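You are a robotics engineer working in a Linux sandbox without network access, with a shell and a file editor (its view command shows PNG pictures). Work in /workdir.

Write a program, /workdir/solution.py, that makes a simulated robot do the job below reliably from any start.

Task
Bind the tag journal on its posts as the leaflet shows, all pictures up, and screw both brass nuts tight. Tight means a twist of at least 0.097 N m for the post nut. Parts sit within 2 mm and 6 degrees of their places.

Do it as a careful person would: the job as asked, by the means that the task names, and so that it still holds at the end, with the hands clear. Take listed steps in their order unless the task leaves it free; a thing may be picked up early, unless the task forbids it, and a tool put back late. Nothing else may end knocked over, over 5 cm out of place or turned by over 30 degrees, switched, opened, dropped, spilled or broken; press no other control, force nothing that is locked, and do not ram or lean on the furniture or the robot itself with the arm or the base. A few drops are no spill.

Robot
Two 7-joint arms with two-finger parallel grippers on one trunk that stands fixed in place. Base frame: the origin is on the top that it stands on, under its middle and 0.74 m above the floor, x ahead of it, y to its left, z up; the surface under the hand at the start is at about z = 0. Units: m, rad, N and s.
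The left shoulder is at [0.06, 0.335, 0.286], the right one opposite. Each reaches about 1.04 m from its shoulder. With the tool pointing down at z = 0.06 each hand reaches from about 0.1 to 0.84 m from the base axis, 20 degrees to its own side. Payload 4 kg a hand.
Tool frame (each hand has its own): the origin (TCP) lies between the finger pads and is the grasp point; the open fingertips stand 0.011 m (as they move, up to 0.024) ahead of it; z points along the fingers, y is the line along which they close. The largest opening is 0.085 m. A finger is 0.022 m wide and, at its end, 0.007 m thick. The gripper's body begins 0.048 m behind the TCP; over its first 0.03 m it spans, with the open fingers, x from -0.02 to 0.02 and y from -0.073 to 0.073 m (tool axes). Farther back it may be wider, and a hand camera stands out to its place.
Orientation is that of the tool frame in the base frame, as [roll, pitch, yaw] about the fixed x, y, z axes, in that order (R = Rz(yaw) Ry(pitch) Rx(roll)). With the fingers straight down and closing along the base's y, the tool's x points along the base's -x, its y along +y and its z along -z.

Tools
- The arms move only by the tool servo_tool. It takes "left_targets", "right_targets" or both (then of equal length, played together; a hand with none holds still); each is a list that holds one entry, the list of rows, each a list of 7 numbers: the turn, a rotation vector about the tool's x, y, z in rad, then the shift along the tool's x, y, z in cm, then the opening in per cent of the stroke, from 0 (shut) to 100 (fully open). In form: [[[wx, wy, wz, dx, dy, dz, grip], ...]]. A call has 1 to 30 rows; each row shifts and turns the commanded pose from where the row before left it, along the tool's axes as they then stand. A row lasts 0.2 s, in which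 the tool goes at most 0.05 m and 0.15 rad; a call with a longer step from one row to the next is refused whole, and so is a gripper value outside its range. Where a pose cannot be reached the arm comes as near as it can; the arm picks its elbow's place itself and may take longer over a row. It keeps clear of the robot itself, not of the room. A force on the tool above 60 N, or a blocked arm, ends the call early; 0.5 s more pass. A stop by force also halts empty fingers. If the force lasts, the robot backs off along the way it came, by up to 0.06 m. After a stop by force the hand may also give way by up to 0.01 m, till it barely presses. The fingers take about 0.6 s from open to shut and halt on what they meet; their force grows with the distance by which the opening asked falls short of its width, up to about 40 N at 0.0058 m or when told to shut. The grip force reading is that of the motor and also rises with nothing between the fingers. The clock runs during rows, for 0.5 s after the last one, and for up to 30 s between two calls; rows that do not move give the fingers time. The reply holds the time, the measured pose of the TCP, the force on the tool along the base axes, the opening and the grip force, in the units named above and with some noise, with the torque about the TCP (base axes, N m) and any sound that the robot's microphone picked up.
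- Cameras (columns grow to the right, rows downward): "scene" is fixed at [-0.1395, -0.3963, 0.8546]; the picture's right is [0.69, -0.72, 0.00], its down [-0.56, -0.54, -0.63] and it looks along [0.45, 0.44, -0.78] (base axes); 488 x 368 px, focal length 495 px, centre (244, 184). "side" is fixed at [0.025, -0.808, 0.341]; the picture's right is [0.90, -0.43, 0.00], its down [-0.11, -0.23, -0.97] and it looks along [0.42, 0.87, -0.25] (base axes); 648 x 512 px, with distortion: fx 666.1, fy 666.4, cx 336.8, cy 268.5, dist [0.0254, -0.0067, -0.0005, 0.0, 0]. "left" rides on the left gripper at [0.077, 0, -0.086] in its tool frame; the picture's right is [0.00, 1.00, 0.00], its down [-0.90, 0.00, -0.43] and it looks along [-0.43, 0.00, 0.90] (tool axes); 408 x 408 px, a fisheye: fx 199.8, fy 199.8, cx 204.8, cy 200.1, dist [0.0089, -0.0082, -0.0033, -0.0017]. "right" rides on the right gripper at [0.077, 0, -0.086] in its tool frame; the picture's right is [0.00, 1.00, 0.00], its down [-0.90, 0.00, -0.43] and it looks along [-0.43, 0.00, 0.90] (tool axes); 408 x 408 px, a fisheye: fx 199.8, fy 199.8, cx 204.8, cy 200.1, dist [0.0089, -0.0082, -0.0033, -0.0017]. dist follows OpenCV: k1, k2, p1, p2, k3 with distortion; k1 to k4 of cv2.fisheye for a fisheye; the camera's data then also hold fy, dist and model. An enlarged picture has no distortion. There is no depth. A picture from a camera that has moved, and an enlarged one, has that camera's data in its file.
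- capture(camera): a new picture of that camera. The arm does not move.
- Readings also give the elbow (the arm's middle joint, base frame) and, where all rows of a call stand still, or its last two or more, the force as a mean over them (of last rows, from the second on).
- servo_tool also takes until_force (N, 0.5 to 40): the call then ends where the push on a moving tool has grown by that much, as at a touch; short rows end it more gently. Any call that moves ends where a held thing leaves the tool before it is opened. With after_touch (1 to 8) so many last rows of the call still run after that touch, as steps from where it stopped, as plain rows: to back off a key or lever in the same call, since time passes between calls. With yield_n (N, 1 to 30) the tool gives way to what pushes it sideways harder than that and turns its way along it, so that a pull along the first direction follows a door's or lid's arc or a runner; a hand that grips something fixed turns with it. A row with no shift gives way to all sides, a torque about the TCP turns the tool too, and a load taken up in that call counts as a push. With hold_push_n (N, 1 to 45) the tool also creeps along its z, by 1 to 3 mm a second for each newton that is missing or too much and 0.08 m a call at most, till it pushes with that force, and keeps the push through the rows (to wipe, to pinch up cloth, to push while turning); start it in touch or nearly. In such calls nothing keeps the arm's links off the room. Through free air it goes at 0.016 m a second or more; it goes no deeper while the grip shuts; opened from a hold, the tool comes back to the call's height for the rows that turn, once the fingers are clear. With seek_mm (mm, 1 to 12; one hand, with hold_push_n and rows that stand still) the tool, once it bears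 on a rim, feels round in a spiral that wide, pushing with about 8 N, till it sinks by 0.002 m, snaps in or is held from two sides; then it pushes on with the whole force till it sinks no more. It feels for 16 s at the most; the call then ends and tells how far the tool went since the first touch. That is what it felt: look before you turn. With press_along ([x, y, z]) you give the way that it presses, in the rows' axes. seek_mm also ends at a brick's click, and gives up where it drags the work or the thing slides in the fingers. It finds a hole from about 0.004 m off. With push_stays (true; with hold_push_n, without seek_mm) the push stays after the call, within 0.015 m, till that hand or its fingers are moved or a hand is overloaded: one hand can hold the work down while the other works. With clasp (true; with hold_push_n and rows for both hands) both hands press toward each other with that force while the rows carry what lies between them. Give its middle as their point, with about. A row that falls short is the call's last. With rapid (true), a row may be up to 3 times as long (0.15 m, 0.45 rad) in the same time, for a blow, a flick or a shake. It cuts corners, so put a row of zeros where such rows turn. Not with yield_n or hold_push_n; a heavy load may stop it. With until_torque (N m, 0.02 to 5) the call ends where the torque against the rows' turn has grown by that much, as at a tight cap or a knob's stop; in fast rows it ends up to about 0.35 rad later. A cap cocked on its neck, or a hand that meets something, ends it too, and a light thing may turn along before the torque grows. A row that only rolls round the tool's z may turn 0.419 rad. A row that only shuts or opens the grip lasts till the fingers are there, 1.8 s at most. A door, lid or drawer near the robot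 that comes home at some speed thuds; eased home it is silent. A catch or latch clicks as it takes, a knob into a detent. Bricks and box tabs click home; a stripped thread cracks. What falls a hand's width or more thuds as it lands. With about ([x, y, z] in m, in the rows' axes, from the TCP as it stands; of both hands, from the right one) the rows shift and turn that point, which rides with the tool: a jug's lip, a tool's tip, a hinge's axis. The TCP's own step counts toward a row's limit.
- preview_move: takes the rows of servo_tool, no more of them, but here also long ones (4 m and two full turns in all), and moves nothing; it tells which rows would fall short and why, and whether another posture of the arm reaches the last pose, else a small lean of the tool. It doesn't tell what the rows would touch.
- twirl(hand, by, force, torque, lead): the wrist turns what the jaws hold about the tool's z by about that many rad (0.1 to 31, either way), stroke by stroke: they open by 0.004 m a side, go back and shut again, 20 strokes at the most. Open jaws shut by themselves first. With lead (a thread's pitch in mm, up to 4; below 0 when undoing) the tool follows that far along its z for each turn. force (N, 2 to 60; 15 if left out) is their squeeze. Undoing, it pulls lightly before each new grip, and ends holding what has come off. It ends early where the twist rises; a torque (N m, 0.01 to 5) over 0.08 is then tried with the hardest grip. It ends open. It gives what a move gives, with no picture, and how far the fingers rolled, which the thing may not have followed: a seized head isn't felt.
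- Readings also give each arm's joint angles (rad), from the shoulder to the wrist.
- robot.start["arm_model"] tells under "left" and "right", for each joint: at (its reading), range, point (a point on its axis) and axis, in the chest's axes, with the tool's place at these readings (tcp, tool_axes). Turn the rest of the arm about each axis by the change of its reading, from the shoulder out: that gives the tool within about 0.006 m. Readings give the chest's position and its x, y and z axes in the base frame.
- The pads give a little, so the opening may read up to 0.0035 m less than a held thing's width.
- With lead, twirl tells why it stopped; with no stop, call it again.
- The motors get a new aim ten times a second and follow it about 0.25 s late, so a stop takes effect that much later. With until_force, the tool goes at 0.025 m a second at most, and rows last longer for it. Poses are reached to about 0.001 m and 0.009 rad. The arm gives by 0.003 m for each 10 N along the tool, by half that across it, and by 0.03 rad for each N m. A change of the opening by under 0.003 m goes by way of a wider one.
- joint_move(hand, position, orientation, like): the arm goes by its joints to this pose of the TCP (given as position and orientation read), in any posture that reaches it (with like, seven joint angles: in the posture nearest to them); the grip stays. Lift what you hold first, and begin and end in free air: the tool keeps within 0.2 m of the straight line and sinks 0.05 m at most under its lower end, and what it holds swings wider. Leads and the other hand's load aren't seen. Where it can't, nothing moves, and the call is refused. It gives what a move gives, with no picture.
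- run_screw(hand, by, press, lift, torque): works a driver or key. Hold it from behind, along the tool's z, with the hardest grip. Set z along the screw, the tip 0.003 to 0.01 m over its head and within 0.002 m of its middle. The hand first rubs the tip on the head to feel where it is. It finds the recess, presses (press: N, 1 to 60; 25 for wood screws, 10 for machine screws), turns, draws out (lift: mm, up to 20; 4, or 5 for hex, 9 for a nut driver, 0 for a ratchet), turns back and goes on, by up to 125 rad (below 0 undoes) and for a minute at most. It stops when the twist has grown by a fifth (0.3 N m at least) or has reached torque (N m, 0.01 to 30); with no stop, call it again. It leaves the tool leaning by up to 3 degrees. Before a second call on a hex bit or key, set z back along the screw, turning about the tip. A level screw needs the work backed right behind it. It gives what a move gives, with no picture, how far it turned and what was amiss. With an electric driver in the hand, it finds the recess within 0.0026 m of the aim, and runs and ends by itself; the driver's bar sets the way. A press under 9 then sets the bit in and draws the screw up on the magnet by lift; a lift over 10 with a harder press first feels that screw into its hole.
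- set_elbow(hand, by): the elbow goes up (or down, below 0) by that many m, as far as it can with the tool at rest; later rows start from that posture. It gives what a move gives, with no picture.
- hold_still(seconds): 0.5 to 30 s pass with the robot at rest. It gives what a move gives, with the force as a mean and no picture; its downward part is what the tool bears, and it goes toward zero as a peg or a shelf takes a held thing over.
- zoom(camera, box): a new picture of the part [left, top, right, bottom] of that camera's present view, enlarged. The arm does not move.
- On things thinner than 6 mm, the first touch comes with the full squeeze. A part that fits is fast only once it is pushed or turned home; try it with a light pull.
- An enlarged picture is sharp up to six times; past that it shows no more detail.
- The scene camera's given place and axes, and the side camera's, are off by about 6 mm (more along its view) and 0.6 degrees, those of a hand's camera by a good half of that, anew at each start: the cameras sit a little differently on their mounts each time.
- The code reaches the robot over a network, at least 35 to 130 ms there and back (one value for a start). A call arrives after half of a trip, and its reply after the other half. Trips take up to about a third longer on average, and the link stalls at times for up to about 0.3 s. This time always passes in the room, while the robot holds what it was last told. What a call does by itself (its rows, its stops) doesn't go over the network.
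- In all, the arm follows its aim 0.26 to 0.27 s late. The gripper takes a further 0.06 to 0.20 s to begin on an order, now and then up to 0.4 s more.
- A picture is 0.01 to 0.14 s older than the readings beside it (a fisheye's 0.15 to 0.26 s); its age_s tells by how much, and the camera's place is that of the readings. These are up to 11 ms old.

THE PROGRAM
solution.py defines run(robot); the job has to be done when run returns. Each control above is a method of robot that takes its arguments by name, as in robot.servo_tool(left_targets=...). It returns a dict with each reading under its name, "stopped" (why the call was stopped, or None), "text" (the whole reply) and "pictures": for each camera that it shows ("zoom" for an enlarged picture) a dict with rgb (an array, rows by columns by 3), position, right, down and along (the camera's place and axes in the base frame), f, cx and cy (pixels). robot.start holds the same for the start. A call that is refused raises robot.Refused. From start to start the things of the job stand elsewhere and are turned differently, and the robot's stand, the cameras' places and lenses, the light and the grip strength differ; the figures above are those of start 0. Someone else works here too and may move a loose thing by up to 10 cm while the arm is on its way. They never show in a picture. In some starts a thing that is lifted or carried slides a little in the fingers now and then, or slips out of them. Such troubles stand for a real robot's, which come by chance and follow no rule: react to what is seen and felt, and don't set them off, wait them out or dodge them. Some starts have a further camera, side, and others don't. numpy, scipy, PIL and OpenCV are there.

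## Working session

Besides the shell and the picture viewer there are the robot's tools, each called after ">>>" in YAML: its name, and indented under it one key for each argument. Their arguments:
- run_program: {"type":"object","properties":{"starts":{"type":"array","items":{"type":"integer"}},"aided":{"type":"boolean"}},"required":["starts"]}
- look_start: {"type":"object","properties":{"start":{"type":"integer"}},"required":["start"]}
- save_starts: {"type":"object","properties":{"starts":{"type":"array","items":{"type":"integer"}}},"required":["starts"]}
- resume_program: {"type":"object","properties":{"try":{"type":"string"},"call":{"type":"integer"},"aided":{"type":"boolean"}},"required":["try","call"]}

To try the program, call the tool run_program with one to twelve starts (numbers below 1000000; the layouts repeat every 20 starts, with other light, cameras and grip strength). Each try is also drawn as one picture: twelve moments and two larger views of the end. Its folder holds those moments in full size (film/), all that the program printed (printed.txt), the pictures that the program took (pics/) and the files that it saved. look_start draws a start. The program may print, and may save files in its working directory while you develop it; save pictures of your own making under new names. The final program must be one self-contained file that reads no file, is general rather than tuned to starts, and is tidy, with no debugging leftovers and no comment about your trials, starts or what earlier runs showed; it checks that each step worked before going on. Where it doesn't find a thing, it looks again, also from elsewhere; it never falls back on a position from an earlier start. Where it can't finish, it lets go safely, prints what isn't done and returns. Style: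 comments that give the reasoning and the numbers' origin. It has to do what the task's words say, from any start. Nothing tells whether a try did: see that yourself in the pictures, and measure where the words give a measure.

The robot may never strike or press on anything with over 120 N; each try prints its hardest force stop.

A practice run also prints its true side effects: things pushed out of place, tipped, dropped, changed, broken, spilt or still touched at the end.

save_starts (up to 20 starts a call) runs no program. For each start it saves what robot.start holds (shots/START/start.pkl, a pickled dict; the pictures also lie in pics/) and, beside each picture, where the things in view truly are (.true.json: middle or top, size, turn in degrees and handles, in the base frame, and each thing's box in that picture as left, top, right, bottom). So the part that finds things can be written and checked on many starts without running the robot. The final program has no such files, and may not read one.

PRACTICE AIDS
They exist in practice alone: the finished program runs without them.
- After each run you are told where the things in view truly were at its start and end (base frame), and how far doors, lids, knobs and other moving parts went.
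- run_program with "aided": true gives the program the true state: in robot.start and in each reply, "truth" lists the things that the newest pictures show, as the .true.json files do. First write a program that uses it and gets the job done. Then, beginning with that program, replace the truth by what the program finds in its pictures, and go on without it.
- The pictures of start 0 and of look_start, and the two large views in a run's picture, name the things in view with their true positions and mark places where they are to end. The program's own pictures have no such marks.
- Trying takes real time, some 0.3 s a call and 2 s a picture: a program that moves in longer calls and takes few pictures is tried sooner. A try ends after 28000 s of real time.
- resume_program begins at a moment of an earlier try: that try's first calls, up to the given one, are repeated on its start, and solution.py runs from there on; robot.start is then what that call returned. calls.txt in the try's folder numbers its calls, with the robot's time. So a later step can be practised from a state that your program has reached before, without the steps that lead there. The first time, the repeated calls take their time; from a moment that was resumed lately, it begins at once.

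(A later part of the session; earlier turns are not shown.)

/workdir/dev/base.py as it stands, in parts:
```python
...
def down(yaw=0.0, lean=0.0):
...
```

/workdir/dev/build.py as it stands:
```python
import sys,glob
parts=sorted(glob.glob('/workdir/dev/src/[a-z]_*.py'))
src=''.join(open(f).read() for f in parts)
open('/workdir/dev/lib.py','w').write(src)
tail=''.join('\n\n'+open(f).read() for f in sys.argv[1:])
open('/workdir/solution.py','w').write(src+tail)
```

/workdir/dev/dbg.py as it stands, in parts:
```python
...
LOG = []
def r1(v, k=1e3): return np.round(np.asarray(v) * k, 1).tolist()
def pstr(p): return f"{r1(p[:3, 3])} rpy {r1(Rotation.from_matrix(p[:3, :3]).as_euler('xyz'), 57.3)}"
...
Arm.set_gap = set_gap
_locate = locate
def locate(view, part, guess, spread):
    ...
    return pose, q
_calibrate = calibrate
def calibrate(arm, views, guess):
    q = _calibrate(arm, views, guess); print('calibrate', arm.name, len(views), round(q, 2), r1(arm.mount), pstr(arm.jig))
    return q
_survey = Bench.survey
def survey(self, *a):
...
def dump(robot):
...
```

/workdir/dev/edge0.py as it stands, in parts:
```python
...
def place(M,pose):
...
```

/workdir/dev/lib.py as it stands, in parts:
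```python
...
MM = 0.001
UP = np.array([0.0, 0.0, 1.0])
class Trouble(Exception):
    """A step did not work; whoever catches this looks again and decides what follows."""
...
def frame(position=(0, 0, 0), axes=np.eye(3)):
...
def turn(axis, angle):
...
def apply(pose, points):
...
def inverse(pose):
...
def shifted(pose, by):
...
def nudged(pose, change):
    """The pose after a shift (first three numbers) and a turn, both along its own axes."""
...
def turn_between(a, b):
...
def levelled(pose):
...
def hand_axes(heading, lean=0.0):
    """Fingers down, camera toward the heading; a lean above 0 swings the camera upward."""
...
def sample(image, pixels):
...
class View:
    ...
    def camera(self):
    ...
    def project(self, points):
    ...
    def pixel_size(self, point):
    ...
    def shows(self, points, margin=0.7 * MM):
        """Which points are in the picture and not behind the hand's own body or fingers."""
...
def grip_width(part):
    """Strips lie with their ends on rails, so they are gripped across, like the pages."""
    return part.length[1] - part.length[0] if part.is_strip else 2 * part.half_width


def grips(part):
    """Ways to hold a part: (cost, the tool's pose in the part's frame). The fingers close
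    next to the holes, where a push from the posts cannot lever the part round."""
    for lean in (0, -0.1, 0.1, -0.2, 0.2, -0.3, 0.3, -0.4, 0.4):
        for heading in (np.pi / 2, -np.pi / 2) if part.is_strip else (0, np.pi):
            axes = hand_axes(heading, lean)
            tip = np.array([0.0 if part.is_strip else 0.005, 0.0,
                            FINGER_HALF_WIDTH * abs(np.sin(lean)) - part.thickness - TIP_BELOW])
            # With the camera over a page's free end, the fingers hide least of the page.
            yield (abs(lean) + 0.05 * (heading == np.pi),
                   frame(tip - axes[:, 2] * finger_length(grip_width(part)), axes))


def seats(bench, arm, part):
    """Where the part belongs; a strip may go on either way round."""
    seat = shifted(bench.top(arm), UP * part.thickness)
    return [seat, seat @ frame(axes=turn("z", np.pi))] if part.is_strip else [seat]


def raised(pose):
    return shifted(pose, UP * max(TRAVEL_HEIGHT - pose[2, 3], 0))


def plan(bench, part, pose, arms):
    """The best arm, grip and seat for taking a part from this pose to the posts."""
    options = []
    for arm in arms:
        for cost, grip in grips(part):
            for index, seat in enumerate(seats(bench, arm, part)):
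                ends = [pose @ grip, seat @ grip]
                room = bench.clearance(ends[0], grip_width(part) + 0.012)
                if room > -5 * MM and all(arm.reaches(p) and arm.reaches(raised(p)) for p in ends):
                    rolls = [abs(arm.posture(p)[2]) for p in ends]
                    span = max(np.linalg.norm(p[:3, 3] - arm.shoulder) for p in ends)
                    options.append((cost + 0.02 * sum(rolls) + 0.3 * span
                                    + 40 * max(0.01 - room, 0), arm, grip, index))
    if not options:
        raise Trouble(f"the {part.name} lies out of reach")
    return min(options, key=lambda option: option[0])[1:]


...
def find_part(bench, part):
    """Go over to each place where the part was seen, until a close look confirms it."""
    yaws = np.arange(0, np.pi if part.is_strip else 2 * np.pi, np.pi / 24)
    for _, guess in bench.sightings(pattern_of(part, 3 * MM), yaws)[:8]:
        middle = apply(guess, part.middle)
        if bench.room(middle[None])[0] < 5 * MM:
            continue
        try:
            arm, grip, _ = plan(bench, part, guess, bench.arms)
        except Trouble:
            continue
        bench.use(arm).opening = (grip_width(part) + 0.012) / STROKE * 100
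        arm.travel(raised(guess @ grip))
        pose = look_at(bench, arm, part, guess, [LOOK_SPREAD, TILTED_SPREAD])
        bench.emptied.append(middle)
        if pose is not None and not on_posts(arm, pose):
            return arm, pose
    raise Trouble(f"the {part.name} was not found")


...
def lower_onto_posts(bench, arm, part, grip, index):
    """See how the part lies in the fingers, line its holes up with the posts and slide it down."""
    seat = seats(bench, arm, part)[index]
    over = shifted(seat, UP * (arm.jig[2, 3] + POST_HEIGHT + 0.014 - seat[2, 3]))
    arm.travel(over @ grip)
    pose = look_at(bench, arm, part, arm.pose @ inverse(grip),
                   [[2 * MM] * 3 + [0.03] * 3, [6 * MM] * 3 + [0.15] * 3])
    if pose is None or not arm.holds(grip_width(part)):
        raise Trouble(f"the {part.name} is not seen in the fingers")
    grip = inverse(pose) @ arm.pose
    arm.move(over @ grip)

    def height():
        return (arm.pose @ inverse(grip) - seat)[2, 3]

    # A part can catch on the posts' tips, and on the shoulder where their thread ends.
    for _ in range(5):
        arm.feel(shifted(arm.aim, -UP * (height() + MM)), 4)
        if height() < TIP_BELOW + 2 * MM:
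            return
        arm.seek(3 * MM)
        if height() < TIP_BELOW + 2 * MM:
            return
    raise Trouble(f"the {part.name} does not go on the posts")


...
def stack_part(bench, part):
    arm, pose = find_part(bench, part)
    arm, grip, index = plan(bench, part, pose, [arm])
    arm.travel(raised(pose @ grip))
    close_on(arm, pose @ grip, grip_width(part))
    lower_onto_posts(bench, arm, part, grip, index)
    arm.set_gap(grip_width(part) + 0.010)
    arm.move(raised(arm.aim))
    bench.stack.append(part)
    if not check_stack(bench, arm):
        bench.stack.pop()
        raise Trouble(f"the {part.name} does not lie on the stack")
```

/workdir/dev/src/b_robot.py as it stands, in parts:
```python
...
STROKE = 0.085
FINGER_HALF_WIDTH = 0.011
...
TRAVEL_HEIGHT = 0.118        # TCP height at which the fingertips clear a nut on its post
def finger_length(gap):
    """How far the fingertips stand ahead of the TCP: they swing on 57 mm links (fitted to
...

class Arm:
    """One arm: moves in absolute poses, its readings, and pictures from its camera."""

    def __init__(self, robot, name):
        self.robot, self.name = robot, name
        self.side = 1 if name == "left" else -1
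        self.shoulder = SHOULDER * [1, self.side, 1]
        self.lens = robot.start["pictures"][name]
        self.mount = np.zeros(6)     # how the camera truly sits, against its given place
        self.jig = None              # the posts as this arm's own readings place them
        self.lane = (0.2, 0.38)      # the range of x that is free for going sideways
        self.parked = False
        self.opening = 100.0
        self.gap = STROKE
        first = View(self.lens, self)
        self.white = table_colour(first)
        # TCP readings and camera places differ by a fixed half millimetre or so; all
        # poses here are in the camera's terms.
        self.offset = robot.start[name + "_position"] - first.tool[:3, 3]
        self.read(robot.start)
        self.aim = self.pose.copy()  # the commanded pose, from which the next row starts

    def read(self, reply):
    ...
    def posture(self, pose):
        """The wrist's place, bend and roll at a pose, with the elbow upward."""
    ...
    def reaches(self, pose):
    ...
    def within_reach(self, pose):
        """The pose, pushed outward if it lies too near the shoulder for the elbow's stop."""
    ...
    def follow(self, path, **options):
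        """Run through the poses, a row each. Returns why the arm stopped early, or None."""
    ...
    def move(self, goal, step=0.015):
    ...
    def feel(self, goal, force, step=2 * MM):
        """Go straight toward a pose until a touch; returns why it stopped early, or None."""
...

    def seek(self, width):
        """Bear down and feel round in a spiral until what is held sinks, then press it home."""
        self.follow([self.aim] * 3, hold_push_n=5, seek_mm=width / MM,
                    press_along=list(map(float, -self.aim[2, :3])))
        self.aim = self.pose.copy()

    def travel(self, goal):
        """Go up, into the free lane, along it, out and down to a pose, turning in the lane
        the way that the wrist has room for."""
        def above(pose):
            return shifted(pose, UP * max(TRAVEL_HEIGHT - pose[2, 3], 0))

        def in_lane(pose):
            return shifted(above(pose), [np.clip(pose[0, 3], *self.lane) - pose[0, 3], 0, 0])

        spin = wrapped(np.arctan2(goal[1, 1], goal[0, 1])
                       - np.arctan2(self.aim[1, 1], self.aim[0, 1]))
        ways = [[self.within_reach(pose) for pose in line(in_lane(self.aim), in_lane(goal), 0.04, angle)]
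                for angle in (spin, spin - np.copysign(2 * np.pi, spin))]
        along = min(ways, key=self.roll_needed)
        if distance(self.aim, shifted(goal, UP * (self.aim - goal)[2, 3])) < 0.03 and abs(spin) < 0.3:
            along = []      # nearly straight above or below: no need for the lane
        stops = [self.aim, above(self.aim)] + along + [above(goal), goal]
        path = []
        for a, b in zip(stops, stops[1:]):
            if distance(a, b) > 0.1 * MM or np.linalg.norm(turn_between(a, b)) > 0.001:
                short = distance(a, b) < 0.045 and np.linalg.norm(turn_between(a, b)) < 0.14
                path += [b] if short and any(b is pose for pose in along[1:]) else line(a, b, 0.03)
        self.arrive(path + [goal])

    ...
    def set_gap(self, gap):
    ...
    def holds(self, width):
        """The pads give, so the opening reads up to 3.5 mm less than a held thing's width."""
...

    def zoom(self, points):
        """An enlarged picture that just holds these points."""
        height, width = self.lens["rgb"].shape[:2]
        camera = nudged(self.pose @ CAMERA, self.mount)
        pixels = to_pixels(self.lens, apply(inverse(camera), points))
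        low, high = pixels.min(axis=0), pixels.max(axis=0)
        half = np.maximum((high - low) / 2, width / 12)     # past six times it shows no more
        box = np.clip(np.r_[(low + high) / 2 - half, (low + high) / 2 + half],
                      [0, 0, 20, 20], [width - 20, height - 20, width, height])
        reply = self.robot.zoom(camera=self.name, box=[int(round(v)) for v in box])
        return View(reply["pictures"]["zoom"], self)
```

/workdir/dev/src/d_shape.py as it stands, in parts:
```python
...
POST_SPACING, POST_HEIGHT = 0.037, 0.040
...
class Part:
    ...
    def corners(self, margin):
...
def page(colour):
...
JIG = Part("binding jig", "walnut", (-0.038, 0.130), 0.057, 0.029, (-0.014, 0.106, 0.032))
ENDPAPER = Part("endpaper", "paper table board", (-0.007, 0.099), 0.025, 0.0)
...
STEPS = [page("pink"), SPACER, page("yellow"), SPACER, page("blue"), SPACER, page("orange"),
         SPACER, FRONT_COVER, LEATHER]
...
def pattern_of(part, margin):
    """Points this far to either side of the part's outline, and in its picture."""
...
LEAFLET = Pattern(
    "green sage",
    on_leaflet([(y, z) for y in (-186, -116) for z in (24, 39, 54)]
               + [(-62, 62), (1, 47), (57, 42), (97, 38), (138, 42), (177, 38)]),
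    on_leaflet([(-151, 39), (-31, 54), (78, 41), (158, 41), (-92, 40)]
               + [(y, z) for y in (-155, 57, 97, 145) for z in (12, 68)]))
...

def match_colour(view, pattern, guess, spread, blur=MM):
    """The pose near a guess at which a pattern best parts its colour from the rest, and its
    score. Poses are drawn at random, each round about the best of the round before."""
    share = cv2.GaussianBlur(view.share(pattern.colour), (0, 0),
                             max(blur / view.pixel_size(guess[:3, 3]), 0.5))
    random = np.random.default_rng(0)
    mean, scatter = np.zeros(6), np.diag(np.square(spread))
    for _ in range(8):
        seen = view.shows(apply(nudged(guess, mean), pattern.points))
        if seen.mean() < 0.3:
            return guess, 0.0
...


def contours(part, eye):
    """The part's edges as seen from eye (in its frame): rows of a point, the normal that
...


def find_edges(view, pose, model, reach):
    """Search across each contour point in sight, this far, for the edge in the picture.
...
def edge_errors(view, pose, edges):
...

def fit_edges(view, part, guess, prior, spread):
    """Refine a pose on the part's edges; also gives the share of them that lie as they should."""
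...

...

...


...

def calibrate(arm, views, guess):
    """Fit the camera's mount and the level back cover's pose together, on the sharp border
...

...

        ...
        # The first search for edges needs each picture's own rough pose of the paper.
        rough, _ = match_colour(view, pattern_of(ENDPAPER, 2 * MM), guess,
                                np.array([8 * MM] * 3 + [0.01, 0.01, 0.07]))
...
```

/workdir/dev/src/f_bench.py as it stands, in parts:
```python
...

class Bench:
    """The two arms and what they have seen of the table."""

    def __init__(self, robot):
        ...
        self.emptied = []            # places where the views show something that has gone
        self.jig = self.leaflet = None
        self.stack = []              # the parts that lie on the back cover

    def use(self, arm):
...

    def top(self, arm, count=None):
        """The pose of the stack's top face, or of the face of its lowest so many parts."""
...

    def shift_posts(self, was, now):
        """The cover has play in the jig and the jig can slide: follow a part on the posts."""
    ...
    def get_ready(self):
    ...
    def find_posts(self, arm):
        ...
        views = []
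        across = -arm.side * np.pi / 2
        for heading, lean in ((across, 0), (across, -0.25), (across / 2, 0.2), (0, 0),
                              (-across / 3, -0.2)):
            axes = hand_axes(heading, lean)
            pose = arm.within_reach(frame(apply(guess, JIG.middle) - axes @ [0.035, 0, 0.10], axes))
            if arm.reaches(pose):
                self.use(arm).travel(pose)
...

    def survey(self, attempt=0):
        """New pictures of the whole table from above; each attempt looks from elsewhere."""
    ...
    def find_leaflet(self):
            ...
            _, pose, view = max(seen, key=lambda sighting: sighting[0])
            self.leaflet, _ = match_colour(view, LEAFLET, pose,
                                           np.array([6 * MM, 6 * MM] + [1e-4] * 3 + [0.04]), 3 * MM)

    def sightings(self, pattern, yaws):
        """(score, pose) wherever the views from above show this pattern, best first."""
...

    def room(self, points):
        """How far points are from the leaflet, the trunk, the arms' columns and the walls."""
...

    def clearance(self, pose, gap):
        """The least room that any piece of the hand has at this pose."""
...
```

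View /workdir/dev/v1.png

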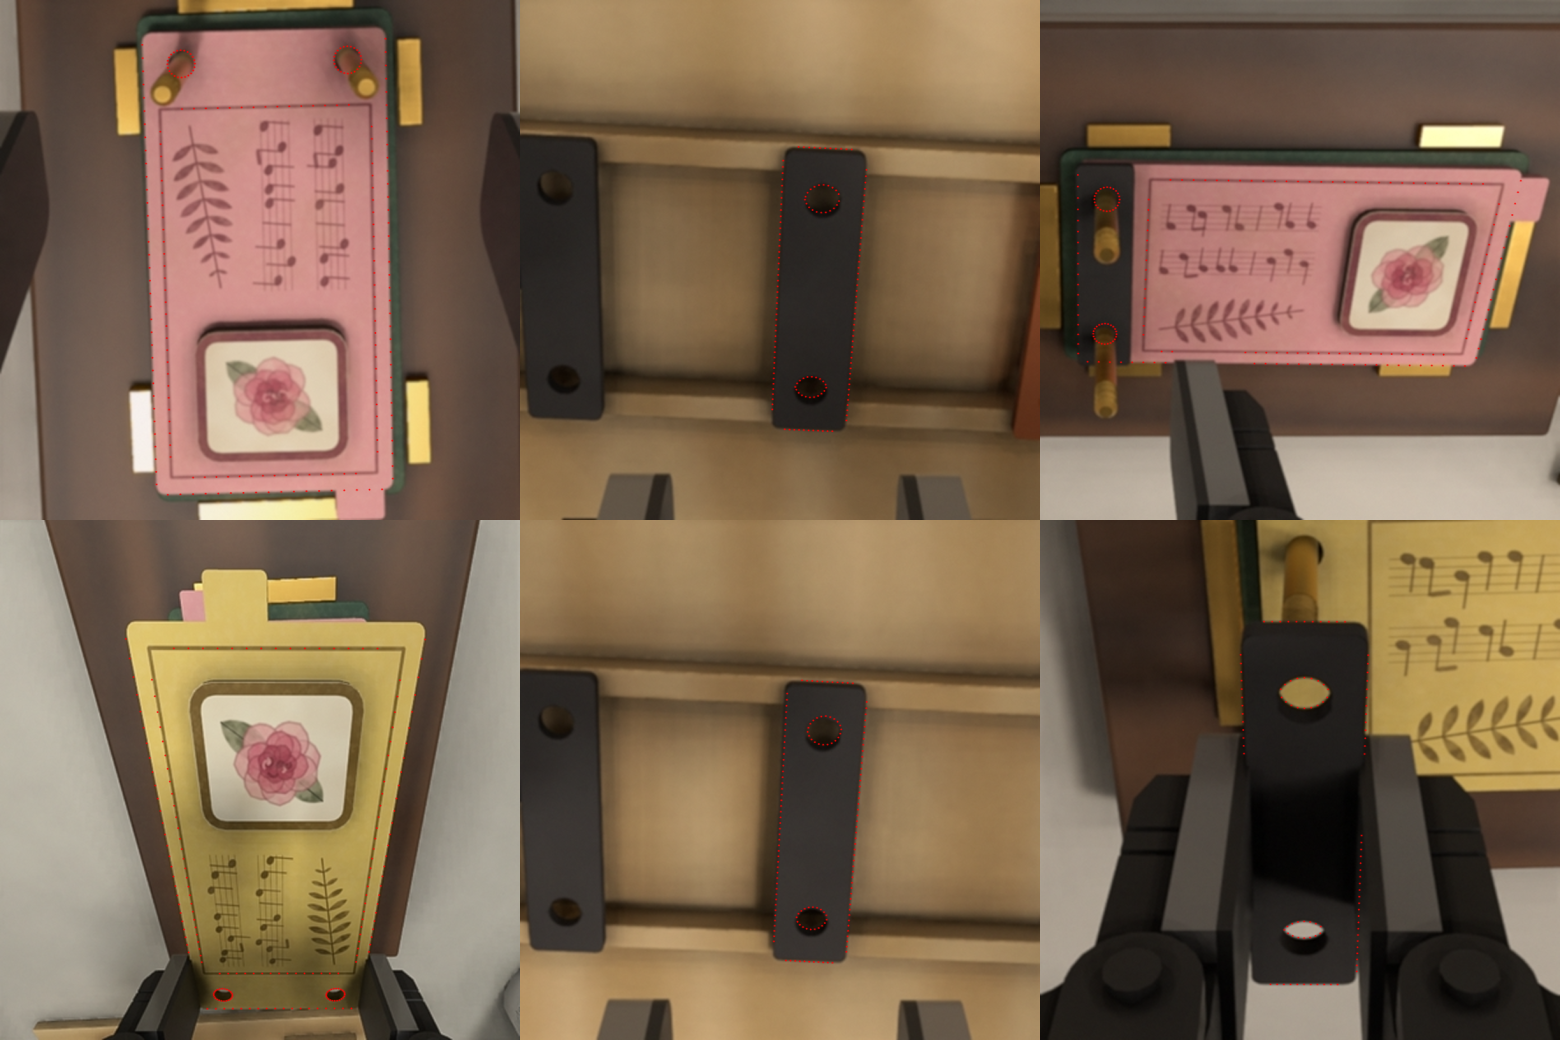

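```bash
cd /workdir/dev; python3 - <<'E'
p='src/b_robot.py'; s=open(p).read()
a=s.index('    def seek('); b=s.index('    def travel(')
s=s[:a]+'''    def wiggle(self, sway):
        """Sway to and fro three times while bearing down with some 1 to 4 N."""
        self.follow([shifted(self.aim, sway * np.sin(k * np.pi / 4) - UP * (0.5 + k / 20) * MM)
                     for k in range(1, 25)])

'''+s[b:]
s=s.replace("""        self.opening = 100.0
""","""        self.picked_at = None        # where the thing in the fingers was taken from
        self.opening = 100.0
""")
open(p,'w').write(s)

p='src/d_shape.py'; s=open(p).read()
a=s.index('def fit_edges'); b=s.index('def calibrate')
s=s[:a]+'''def fit_edges(views, part, guess, prior, spread):
    """Refine a pose on the part's edges; also gives the share of them that lie as they
    should, in the view that agrees least."""
    pose = guess
    pixels = [view.pixel_size(guess[:3, 3]) for view in views]
    for reach in (2.5 * MM, 1.5 * MM, 0.8 * MM, 0.5 * MM):
        edges = [find_edges(view, pose, contours(part, apply(inverse(pose), view.camera[:3, 3])), reach)
                 for view in views]

        def errors(change):
            trial = nudged(pose, change)
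            drift = np.r_[apply(inverse(prior), trial[:3, 3]), turn_between(prior, trial)]
            return np.concatenate([edge_errors(view, trial, found) for view, found in zip(views, edges)]
                                  + [drift / spread])

        change = least_squares(errors, np.zeros(6), loss="cauchy", x_scale=MM,
                               f_scale=max(reach / max(pixels) / 4, 0.5), max_nfev=25).x
        pose = nudged(pose, change)
    return pose, min((abs(edge_errors(view, pose, found)) < max(0.25 * MM / pixel, 0.7)).sum()
                     / len(found[0]) for view, found, pixel in zip(views, edges, pixels))


def locate(views, part, guess, *spreads):
    """The part's pose near a guess, or None. A spread tells how far off each of its six
    freedoms may be; they are tried in turn until most of the part's edges are in place."""
    for spread in map(np.array, spreads):
        rough, score = match_colour(views, pattern_of(part, 2 * MM), guess, spread)
        if score > 0.2:
            pose, agreement = fit_edges(views, part, rough, guess, spread)
            if agreement > 0.55:
                return pose
    return None


'''+s[b:]
a=s.index('def match_colour'); b=s.index('def contours')
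s=s[:a]+'''def match_colour(views, pattern, guess, spread, blur=MM):
    """The pose near a guess at which a pattern best parts its colour from the rest, and its
    score. Poses are drawn at random, each round about the best of the round before."""
    shares = [cv2.GaussianBlur(view.share(pattern.colour), (0, 0),
                               max(blur / view.pixel_size(guess[:3, 3]), 0.5)) for view in views]
    random = np.random.default_rng(0)
    mean, scatter = np.zeros(6), np.diag(np.square(spread))
    for _ in range(8):
        tried = random.multivariate_normal(mean, scatter, 1200)
        turns = Rotation.from_rotvec(tried[:, 3:]).as_matrix()
        placed = apply(guess, pattern.points @ turns.transpose(0, 2, 1) + tried[:, None, :3])
        scores = np.zeros(len(tried))
        for view, share in zip(views, shares):
            seen = view.shows(apply(nudged(guess, mean), pattern.points))
            if seen.mean() < 0.3:
                return guess, 0.0
            scores += (sample(share, view.project(placed[:, seen])) @ pattern.weights[seen]
                       / seen.mean() / len(views))
        best = tried[np.argsort(0.01 * ((tried / spread) ** 2).sum(axis=1) - scores)[:50]]
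        mean, scatter = best.mean(axis=0), 1.5 * np.cov(best.T)
    return nudged(guess, mean), float(scores.max())


'''+s[b:]
s=s.replace("rough, _ = match_colour(view, pattern_of(ENDPAPER","rough, _ = match_colour([view], pattern_of(ENDPAPER")
open(p,'w').write(s)

p='src/f_bench.py'; s=open(p).read()
s=s.replace("match_colour(view, LEAFLET","match_colour([view], LEAFLET")
s=s.replace('''        across = -arm.side * np.pi / 2
        for heading, lean in ((across, 0), (across, -0.25), (across / 2, 0.2), (0, 0),
                              (-across / 3, -0.2)):
            axes = hand_axes(heading, lean)
            pose = arm.within_reach(frame(apply(guess, JIG.middle) - axes @ [0.035, 0, 0.10], axes))
''','''        for heading, lean, ahead, aside in CALIBRATION_LOOKS:
            axes = hand_axes(-arm.side * heading, lean)
            pose = arm.within_reach(frame(apply(guess, JIG.middle) - axes @ [ahead, aside, 0.1], axes))
''')
s=s.replace('''

class Bench:''','''# Heading, lean, and where the cover lies ahead of and beside the tool's axis. Turning the
# hand shows where the camera sits; shifting it shows how the camera is turned.
CALIBRATION_LOOKS = [(1.57, 0, 0.06, -0.06), (1.57, 0, 0.06, 0.06), (1.57, -0.25, 0.035, 0),
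                     (0.8, 0.2, 0.035, 0), (0, 0, 0.01, 0), (0, 0, 0.1, 0), (-0.5, -0.2, 0.035, 0)]


class Bench:''',1)
s=s.replace('''        self.jig = self.leaflet = None
''','''        self.rests = []              # (part, pose) of places that parts were taken from
        self.jig = self.leaflet = None
''')
s=s.replace('''    def top(self, arm, count=None):''','''    def let_go(self):
        """After a trouble: put back whatever a hand still holds, and lift the hands."""
        for arm in self.arms:
            if arm.picked_at is not None and arm.gap > 2 * MM:
                arm.put_down(arm.picked_at)
            arm.picked_at = None
            if arm.aim[2, 3] < TRAVEL_HEIGHT - 0.01:
                arm.move(raised(arm.aim))

    def top(self, arm, count=None):''')
open(p,'w').write(s)

p='src/b_robot.py'; s=open(p).read()
s=s.replace('''class Arm:''','''def raised(pose):
    return shifted(pose, UP * max(TRAVEL_HEIGHT - pose[2, 3], 0))


class Arm:''',1)
s=s.replace('''        def above(pose):
            return shifted(pose, UP * max(TRAVEL_HEIGHT - pose[2, 3], 0))

''','').replace("above(pose)","raised(pose)").replace("above(self.aim)","raised(self.aim)").replace("above(goal)","raised(goal)")
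s=s.replace('''    def zoom(self, points):''','''    def pick_up(self, goal, width):
        """Feel down to a grip pose and shut the fingers on something of this width."""
        growth = finger_length(width) - finger_length(self.gap)    # fingers lengthen as they shut
        self.move(shifted(goal, UP * 0.012), 0.025)
        if self.feel(shifted(goal, goal[:3, 2] * growth), 3):
            goal = shifted(self.aim, -goal[:3, 2] * growth)        # they are to brush the surface
        self.follow([goal] * 2)
        self.set_gap(0)
        if not self.holds(width):
            self.set_gap(max(width, self.gap) + 0.012)
            raise Trouble("the fingers missed")
        self.picked_at = goal

    def release(self):
        self.set_gap(self.gap + 0.010)
        self.picked_at = None
        self.move(raised(self.aim))

    def put_down(self, goal):
        self.travel(shifted(goal, UP * 0.015))
        self.feel(shifted(goal, -UP * 0.02), 3)
        self.release()

    def zoom(self, points):''')
open(p,'w').write(s)
E
cat > src/g_stack.py <<'E'
# ------------------------------------------------------------------------------ stacking

TIP_BELOW = 2.5 * MM     # the fingertips reach this far under a part, so the pads cover its edge
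# How far a part may be from where it is expected: three shifts and three turns.
LYING_FLAT = [8 * MM, 8 * MM, 6 * MM, 0.01, 0.01, 0.1]
LYING_ANYHOW = [0.015, 0.015, 0.015, 0.2, 0.15, 0.15]
AS_EXPECTED = [2 * MM] * 3 + [0.03] * 3
SLID = [6 * MM] * 3 + [0.15] * 3
ON_THE_STACK = [3 * MM, 3 * MM, 0.5 * MM, 0.005, 0.005, 0.04]


def grip_width(part):
    """Strips lie with their ends on rails, so they are gripped across, like the pages."""
    return part.length[1] - part.length[0] if part.is_strip else 2 * part.half_width


def grips(part):
    """Ways to hold a part: (cost, the tool's pose in the part's frame). The fingers close
    next to the holes, where a push from the posts cannot lever the part round."""
    for lean in (0, -0.1, 0.1, -0.2, 0.2, -0.3, 0.3, -0.4, 0.4):
        for heading in (np.pi / 2, -np.pi / 2) if part.is_strip else (0, np.pi):
            axes = hand_axes(heading, lean)
            tip = np.array([0.0 if part.is_strip else 0.005, 0.0,
                            FINGER_HALF_WIDTH * abs(np.sin(lean)) - part.thickness - TIP_BELOW])
            # With the camera over a page's free end, the fingers hide least of the page.
            yield (abs(lean) + 0.05 * (heading == np.pi),
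                   frame(tip - axes[:, 2] * finger_length(grip_width(part)), axes))


def seats(bench, arm, part):
    """Where the part belongs; a strip may go on either way round."""
    seat = shifted(bench.top(arm), UP * part.thickness)
    return [seat, seat @ frame(axes=turn("z", np.pi))] if part.is_strip else [seat]


def ways(bench, part, pose, arm, goals):
    """(cost, arm, grip, goal) for each way of taking a part from a pose to one of the goals."""
    for cost, grip in grips(part):
        room = bench.clearance(pose @ grip, grip_width(part) + 0.012)
        for goal in goals:
            ends = [pose @ grip, goal @ grip]
            if room > -5 * MM and all(arm.reaches(p) and arm.reaches(raised(p)) for p in ends):
                rolls = sum(abs(arm.posture(p)[2]) for p in ends)
                span = max(np.linalg.norm(p[:3, 3] - arm.shoulder) for p in ends)
                yield cost + 0.02 * rolls + 0.3 * span + 40 * max(0.01 - room, 0), arm, grip, goal


def ways_to_posts(bench, part, pose, arms):
    return [way for arm in arms for way in ways(bench, part, pose, arm, seats(bench, arm, part))]


def plan(bench, part, pose, arms):
    """The best arm, grip and goal for a part at this pose. Where no one grip serves both
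    there and at the posts, the goal is a free place from which one does."""
    options = ways_to_posts(bench, part, pose, arms)
    if not options:
        stops = [place for other, place in bench.rests if other.length == part.length
                 and ways_to_posts(bench, part, place, bench.arms)]
        options = [way for arm in arms for way in ways(bench, part, pose, arm, stops)]
    if not options:
        raise Trouble(f"the {part.name} lies out of reach")
    return min(options, key=lambda option: option[0])[1:]


def picture_of(arm, part, pose, margin):
    return arm.zoom(apply(pose, part.corners(margin)))


def on_posts(arm, pose):
    return np.linalg.norm((pose - arm.jig)[:2, 3]) < 5 * MM and pose[2, 3] > arm.jig[2, 3]


def find_part(bench, part):
    """Go over to each place where the part was seen, until close looks confirm it. It takes
    two of them, from different sides, to tell how high a thin thing lies."""
    yaws = np.arange(0, np.pi if part.is_strip else 2 * np.pi, np.pi / 24)
    for _, guess in bench.sightings(pattern_of(part, 3 * MM), yaws)[:8]:
        middle = apply(guess, part.middle)
        if bench.room(middle[None])[0] < 5 * MM:
            continue
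        try:
            arm, grip, _ = plan(bench, part, guess, bench.arms)
        except Trouble:
            continue
        bench.emptied.append(middle)
        bench.use(arm).opening = (grip_width(part) + 0.012) / STROKE * 100
        arm.travel(bench.beside(arm, raised(guess @ grip)))
        first = picture_of(arm, part, guess, 0.03)
        pose = locate([first], part, guess, LYING_FLAT, LYING_ANYHOW)
        if pose is None or on_posts(arm, pose):
            continue
        arm.move(raised(levelled(pose) @ grip), 0.025)
        pose = locate([first, picture_of(arm, part, pose, 0.008)], part, pose, AS_EXPECTED, SLID)
        if pose is not None and not on_posts(arm, pose):
            return arm, pose
    raise Trouble(f"the {part.name} was not found")


def lower_onto_posts(arm, part, grip, seat):
    """See how the part lies in the fingers, line its holes up with the posts and slide it down."""
    over = shifted(seat, UP * (arm.jig[2, 3] + POST_HEIGHT + 0.014 - seat[2, 3]))
    arm.travel(over @ grip)
    held = arm.pose @ inverse(grip)
    held = locate([picture_of(arm, part, held, 0.012)], part, held, AS_EXPECTED, SLID)
    if held is None or not arm.holds(grip_width(part)):
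        raise Trouble(f"the {part.name} is not seen in the fingers")
    grip = inverse(held) @ arm.pose
    arm.move(over @ grip)
    # The fingertips may meet the stack first; from there the part slides down by itself.
    tips = [[x, 0, finger_length(arm.gap)] for x in (-FINGER_HALF_WIDTH, FINGER_HALF_WIDTH)]
    under = max(-apply(grip, tips)[:, 2].min() - part.thickness, 0)
    # A hole can catch on a post's tip, or on the shoulder where its thread ends. Swaying
    # pushes the post to one side of the hole, and on the way back passes through the middle.
    for attempt in range(8):
        arm.feel(shifted(arm.aim, UP * ((seat @ grip - arm.aim)[2, 3] - MM)), 3)
        if not arm.holds(grip_width(part)):
            break
        if (arm.pose - seat @ grip)[2, 3] < under + 2.5 * MM:
            return
        arm.wiggle(seat[:3, :3] @ turn("z", 1.2 * attempt) @ [(1.8 + attempt / 5) * MM, 0, 0])
    raise Trouble(f"the {part.name} did not go on the posts")


def check_stack(bench, arm, part):
    """See whether the part lies flat on the stack, and follow the posts if they have shifted."""
    seat = seats(bench, arm, part)[0]
    marker, was = (bench.stack[-1], bench.top(arm)) if part.is_strip else (part, seat)
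    view = picture_of(arm, marker, was, 0.012)     # a strip is too short to give the turn
    now = locate([view], marker, was, ON_THE_STACK)
    if now is None:
        return False
    bench.shift_posts(was, now)
    seat = seats(bench, arm, part)[0]
    return not part.is_strip or locate([picture_of(arm, part, seat, 0.006)], part, seat,
                                       ON_THE_STACK) is not None


def stack_part(bench, part):
    for _ in range(2):
        arm, pose = find_part(bench, part)
        arm, grip, goal = plan(bench, part, pose, [arm])
        arm.travel(raised(pose @ grip))
        arm.pick_up(pose @ grip, grip_width(part))
        bench.rests.append((part, pose))
        if on_posts(arm, goal):
            lower_onto_posts(arm, part, grip, goal)
            arm.release()
            if check_stack(bench, arm, part):
                bench.stack.append(part)
                return
            break
        arm.put_down(goal @ grip)
        bench.survey()
    raise Trouble(f"the {part.name} does not lie on the stack")


E
python3 - <<'E'
p='/workdir/dev/src/f_bench.py'; s=open(p).read()
s=s.replace('''    def room(self, points):''','''    def beside(self, arm, pose):
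        """A pose some 5 cm from this one, for a second look."""
        options = [shifted(pose, 0.05 * sign * pose[:3, axis] * [1, 1, 0])
                   for axis, sign in ((1, 1), (1, -1), (0, -1), (0, 1))]
        return next((option for option in options
                     if arm.reaches(option) and self.clearance(option, STROKE) > 0.015), pose)

    def room(self, points):''')
open(p,'w').write(s)
p='/workdir/dev/dbg.py'; s=open(p).read()
a=s.index('_locate = locate'); b=s.index('_calibrate = calibrate')
s=s[:a]+'''def entry(kind, v, **k):
    LOG.append(dict(kind=kind, arm=v.arm.name, gap=v.gap, lens=v.lens, mount=v.arm.mount.copy(), white=v.arm.white, **k))
_fit_edges = fit_edges
def fit_edges(views, part, rough, guess, spread):
    pose, q = _fit_edges(views, part, rough, guess, spread)
    d = inverse(guess) @ pose
    print(f'  fit#{len(LOG)}+{len(views)} {views[0].arm.name} {part.name[:6]} q={q:.2f} {pstr(pose)} | d {pstr(d)}')
    for v in views: entry('locate', v, part=part.name, guess=guess, spread=spread, pose=pose, q=q)
    return pose, q
_locate = locate
def locate(views, part, guess, *spreads):
    n = len(LOG); pose = _locate(views, part, guess, *spreads)
    if n == len(LOG):
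        print(f'  fit#{len(LOG)} {part.name} NO COLOUR at {pstr(guess)}')
        for v in views: entry('locate', v, part=part.name, guess=guess, spread=spreads[-1], pose=guess, q=0)
    return pose
_wiggle = Arm.wiggle
def wiggle(self, sway):
    _wiggle(self, sway); print(f'    wiggle {r1(sway)} -> {r1(self.pose[:3, 3])} F {self.force}')
Arm.wiggle = wiggle
'''+s[b:]
s=s.replace("    return q\n_survey","    for v in views: entry('calib', v, guess=guess, pose=arm.jig)\n    return q\n_survey")
open(p,'w').write(s)
E
cat > t_stack.py <<'E'
def run(robot):
    bench = Bench(robot); troubles=[]
    try:
        bench.get_ready()
        for part in STEPS:
            print(part.name)
            for attempt in range(1,4):
                try:
                    stack_part(bench, part); break
                except Trouble as t:
                    print('TROUBLE', t); troubles.append((part.name,str(t)[:90])); bench.let_go(); bench.survey(attempt)
            else: break
    except Trouble as t: print('GIVE UP', t)
    finally:
        dump(robot)
    print('.\n'*1500); print(len(bench.stack), troubles)
E
python3 build.py dbg.py t_stack.py; python3 -c "import lib"
```

```text
(no output)
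```

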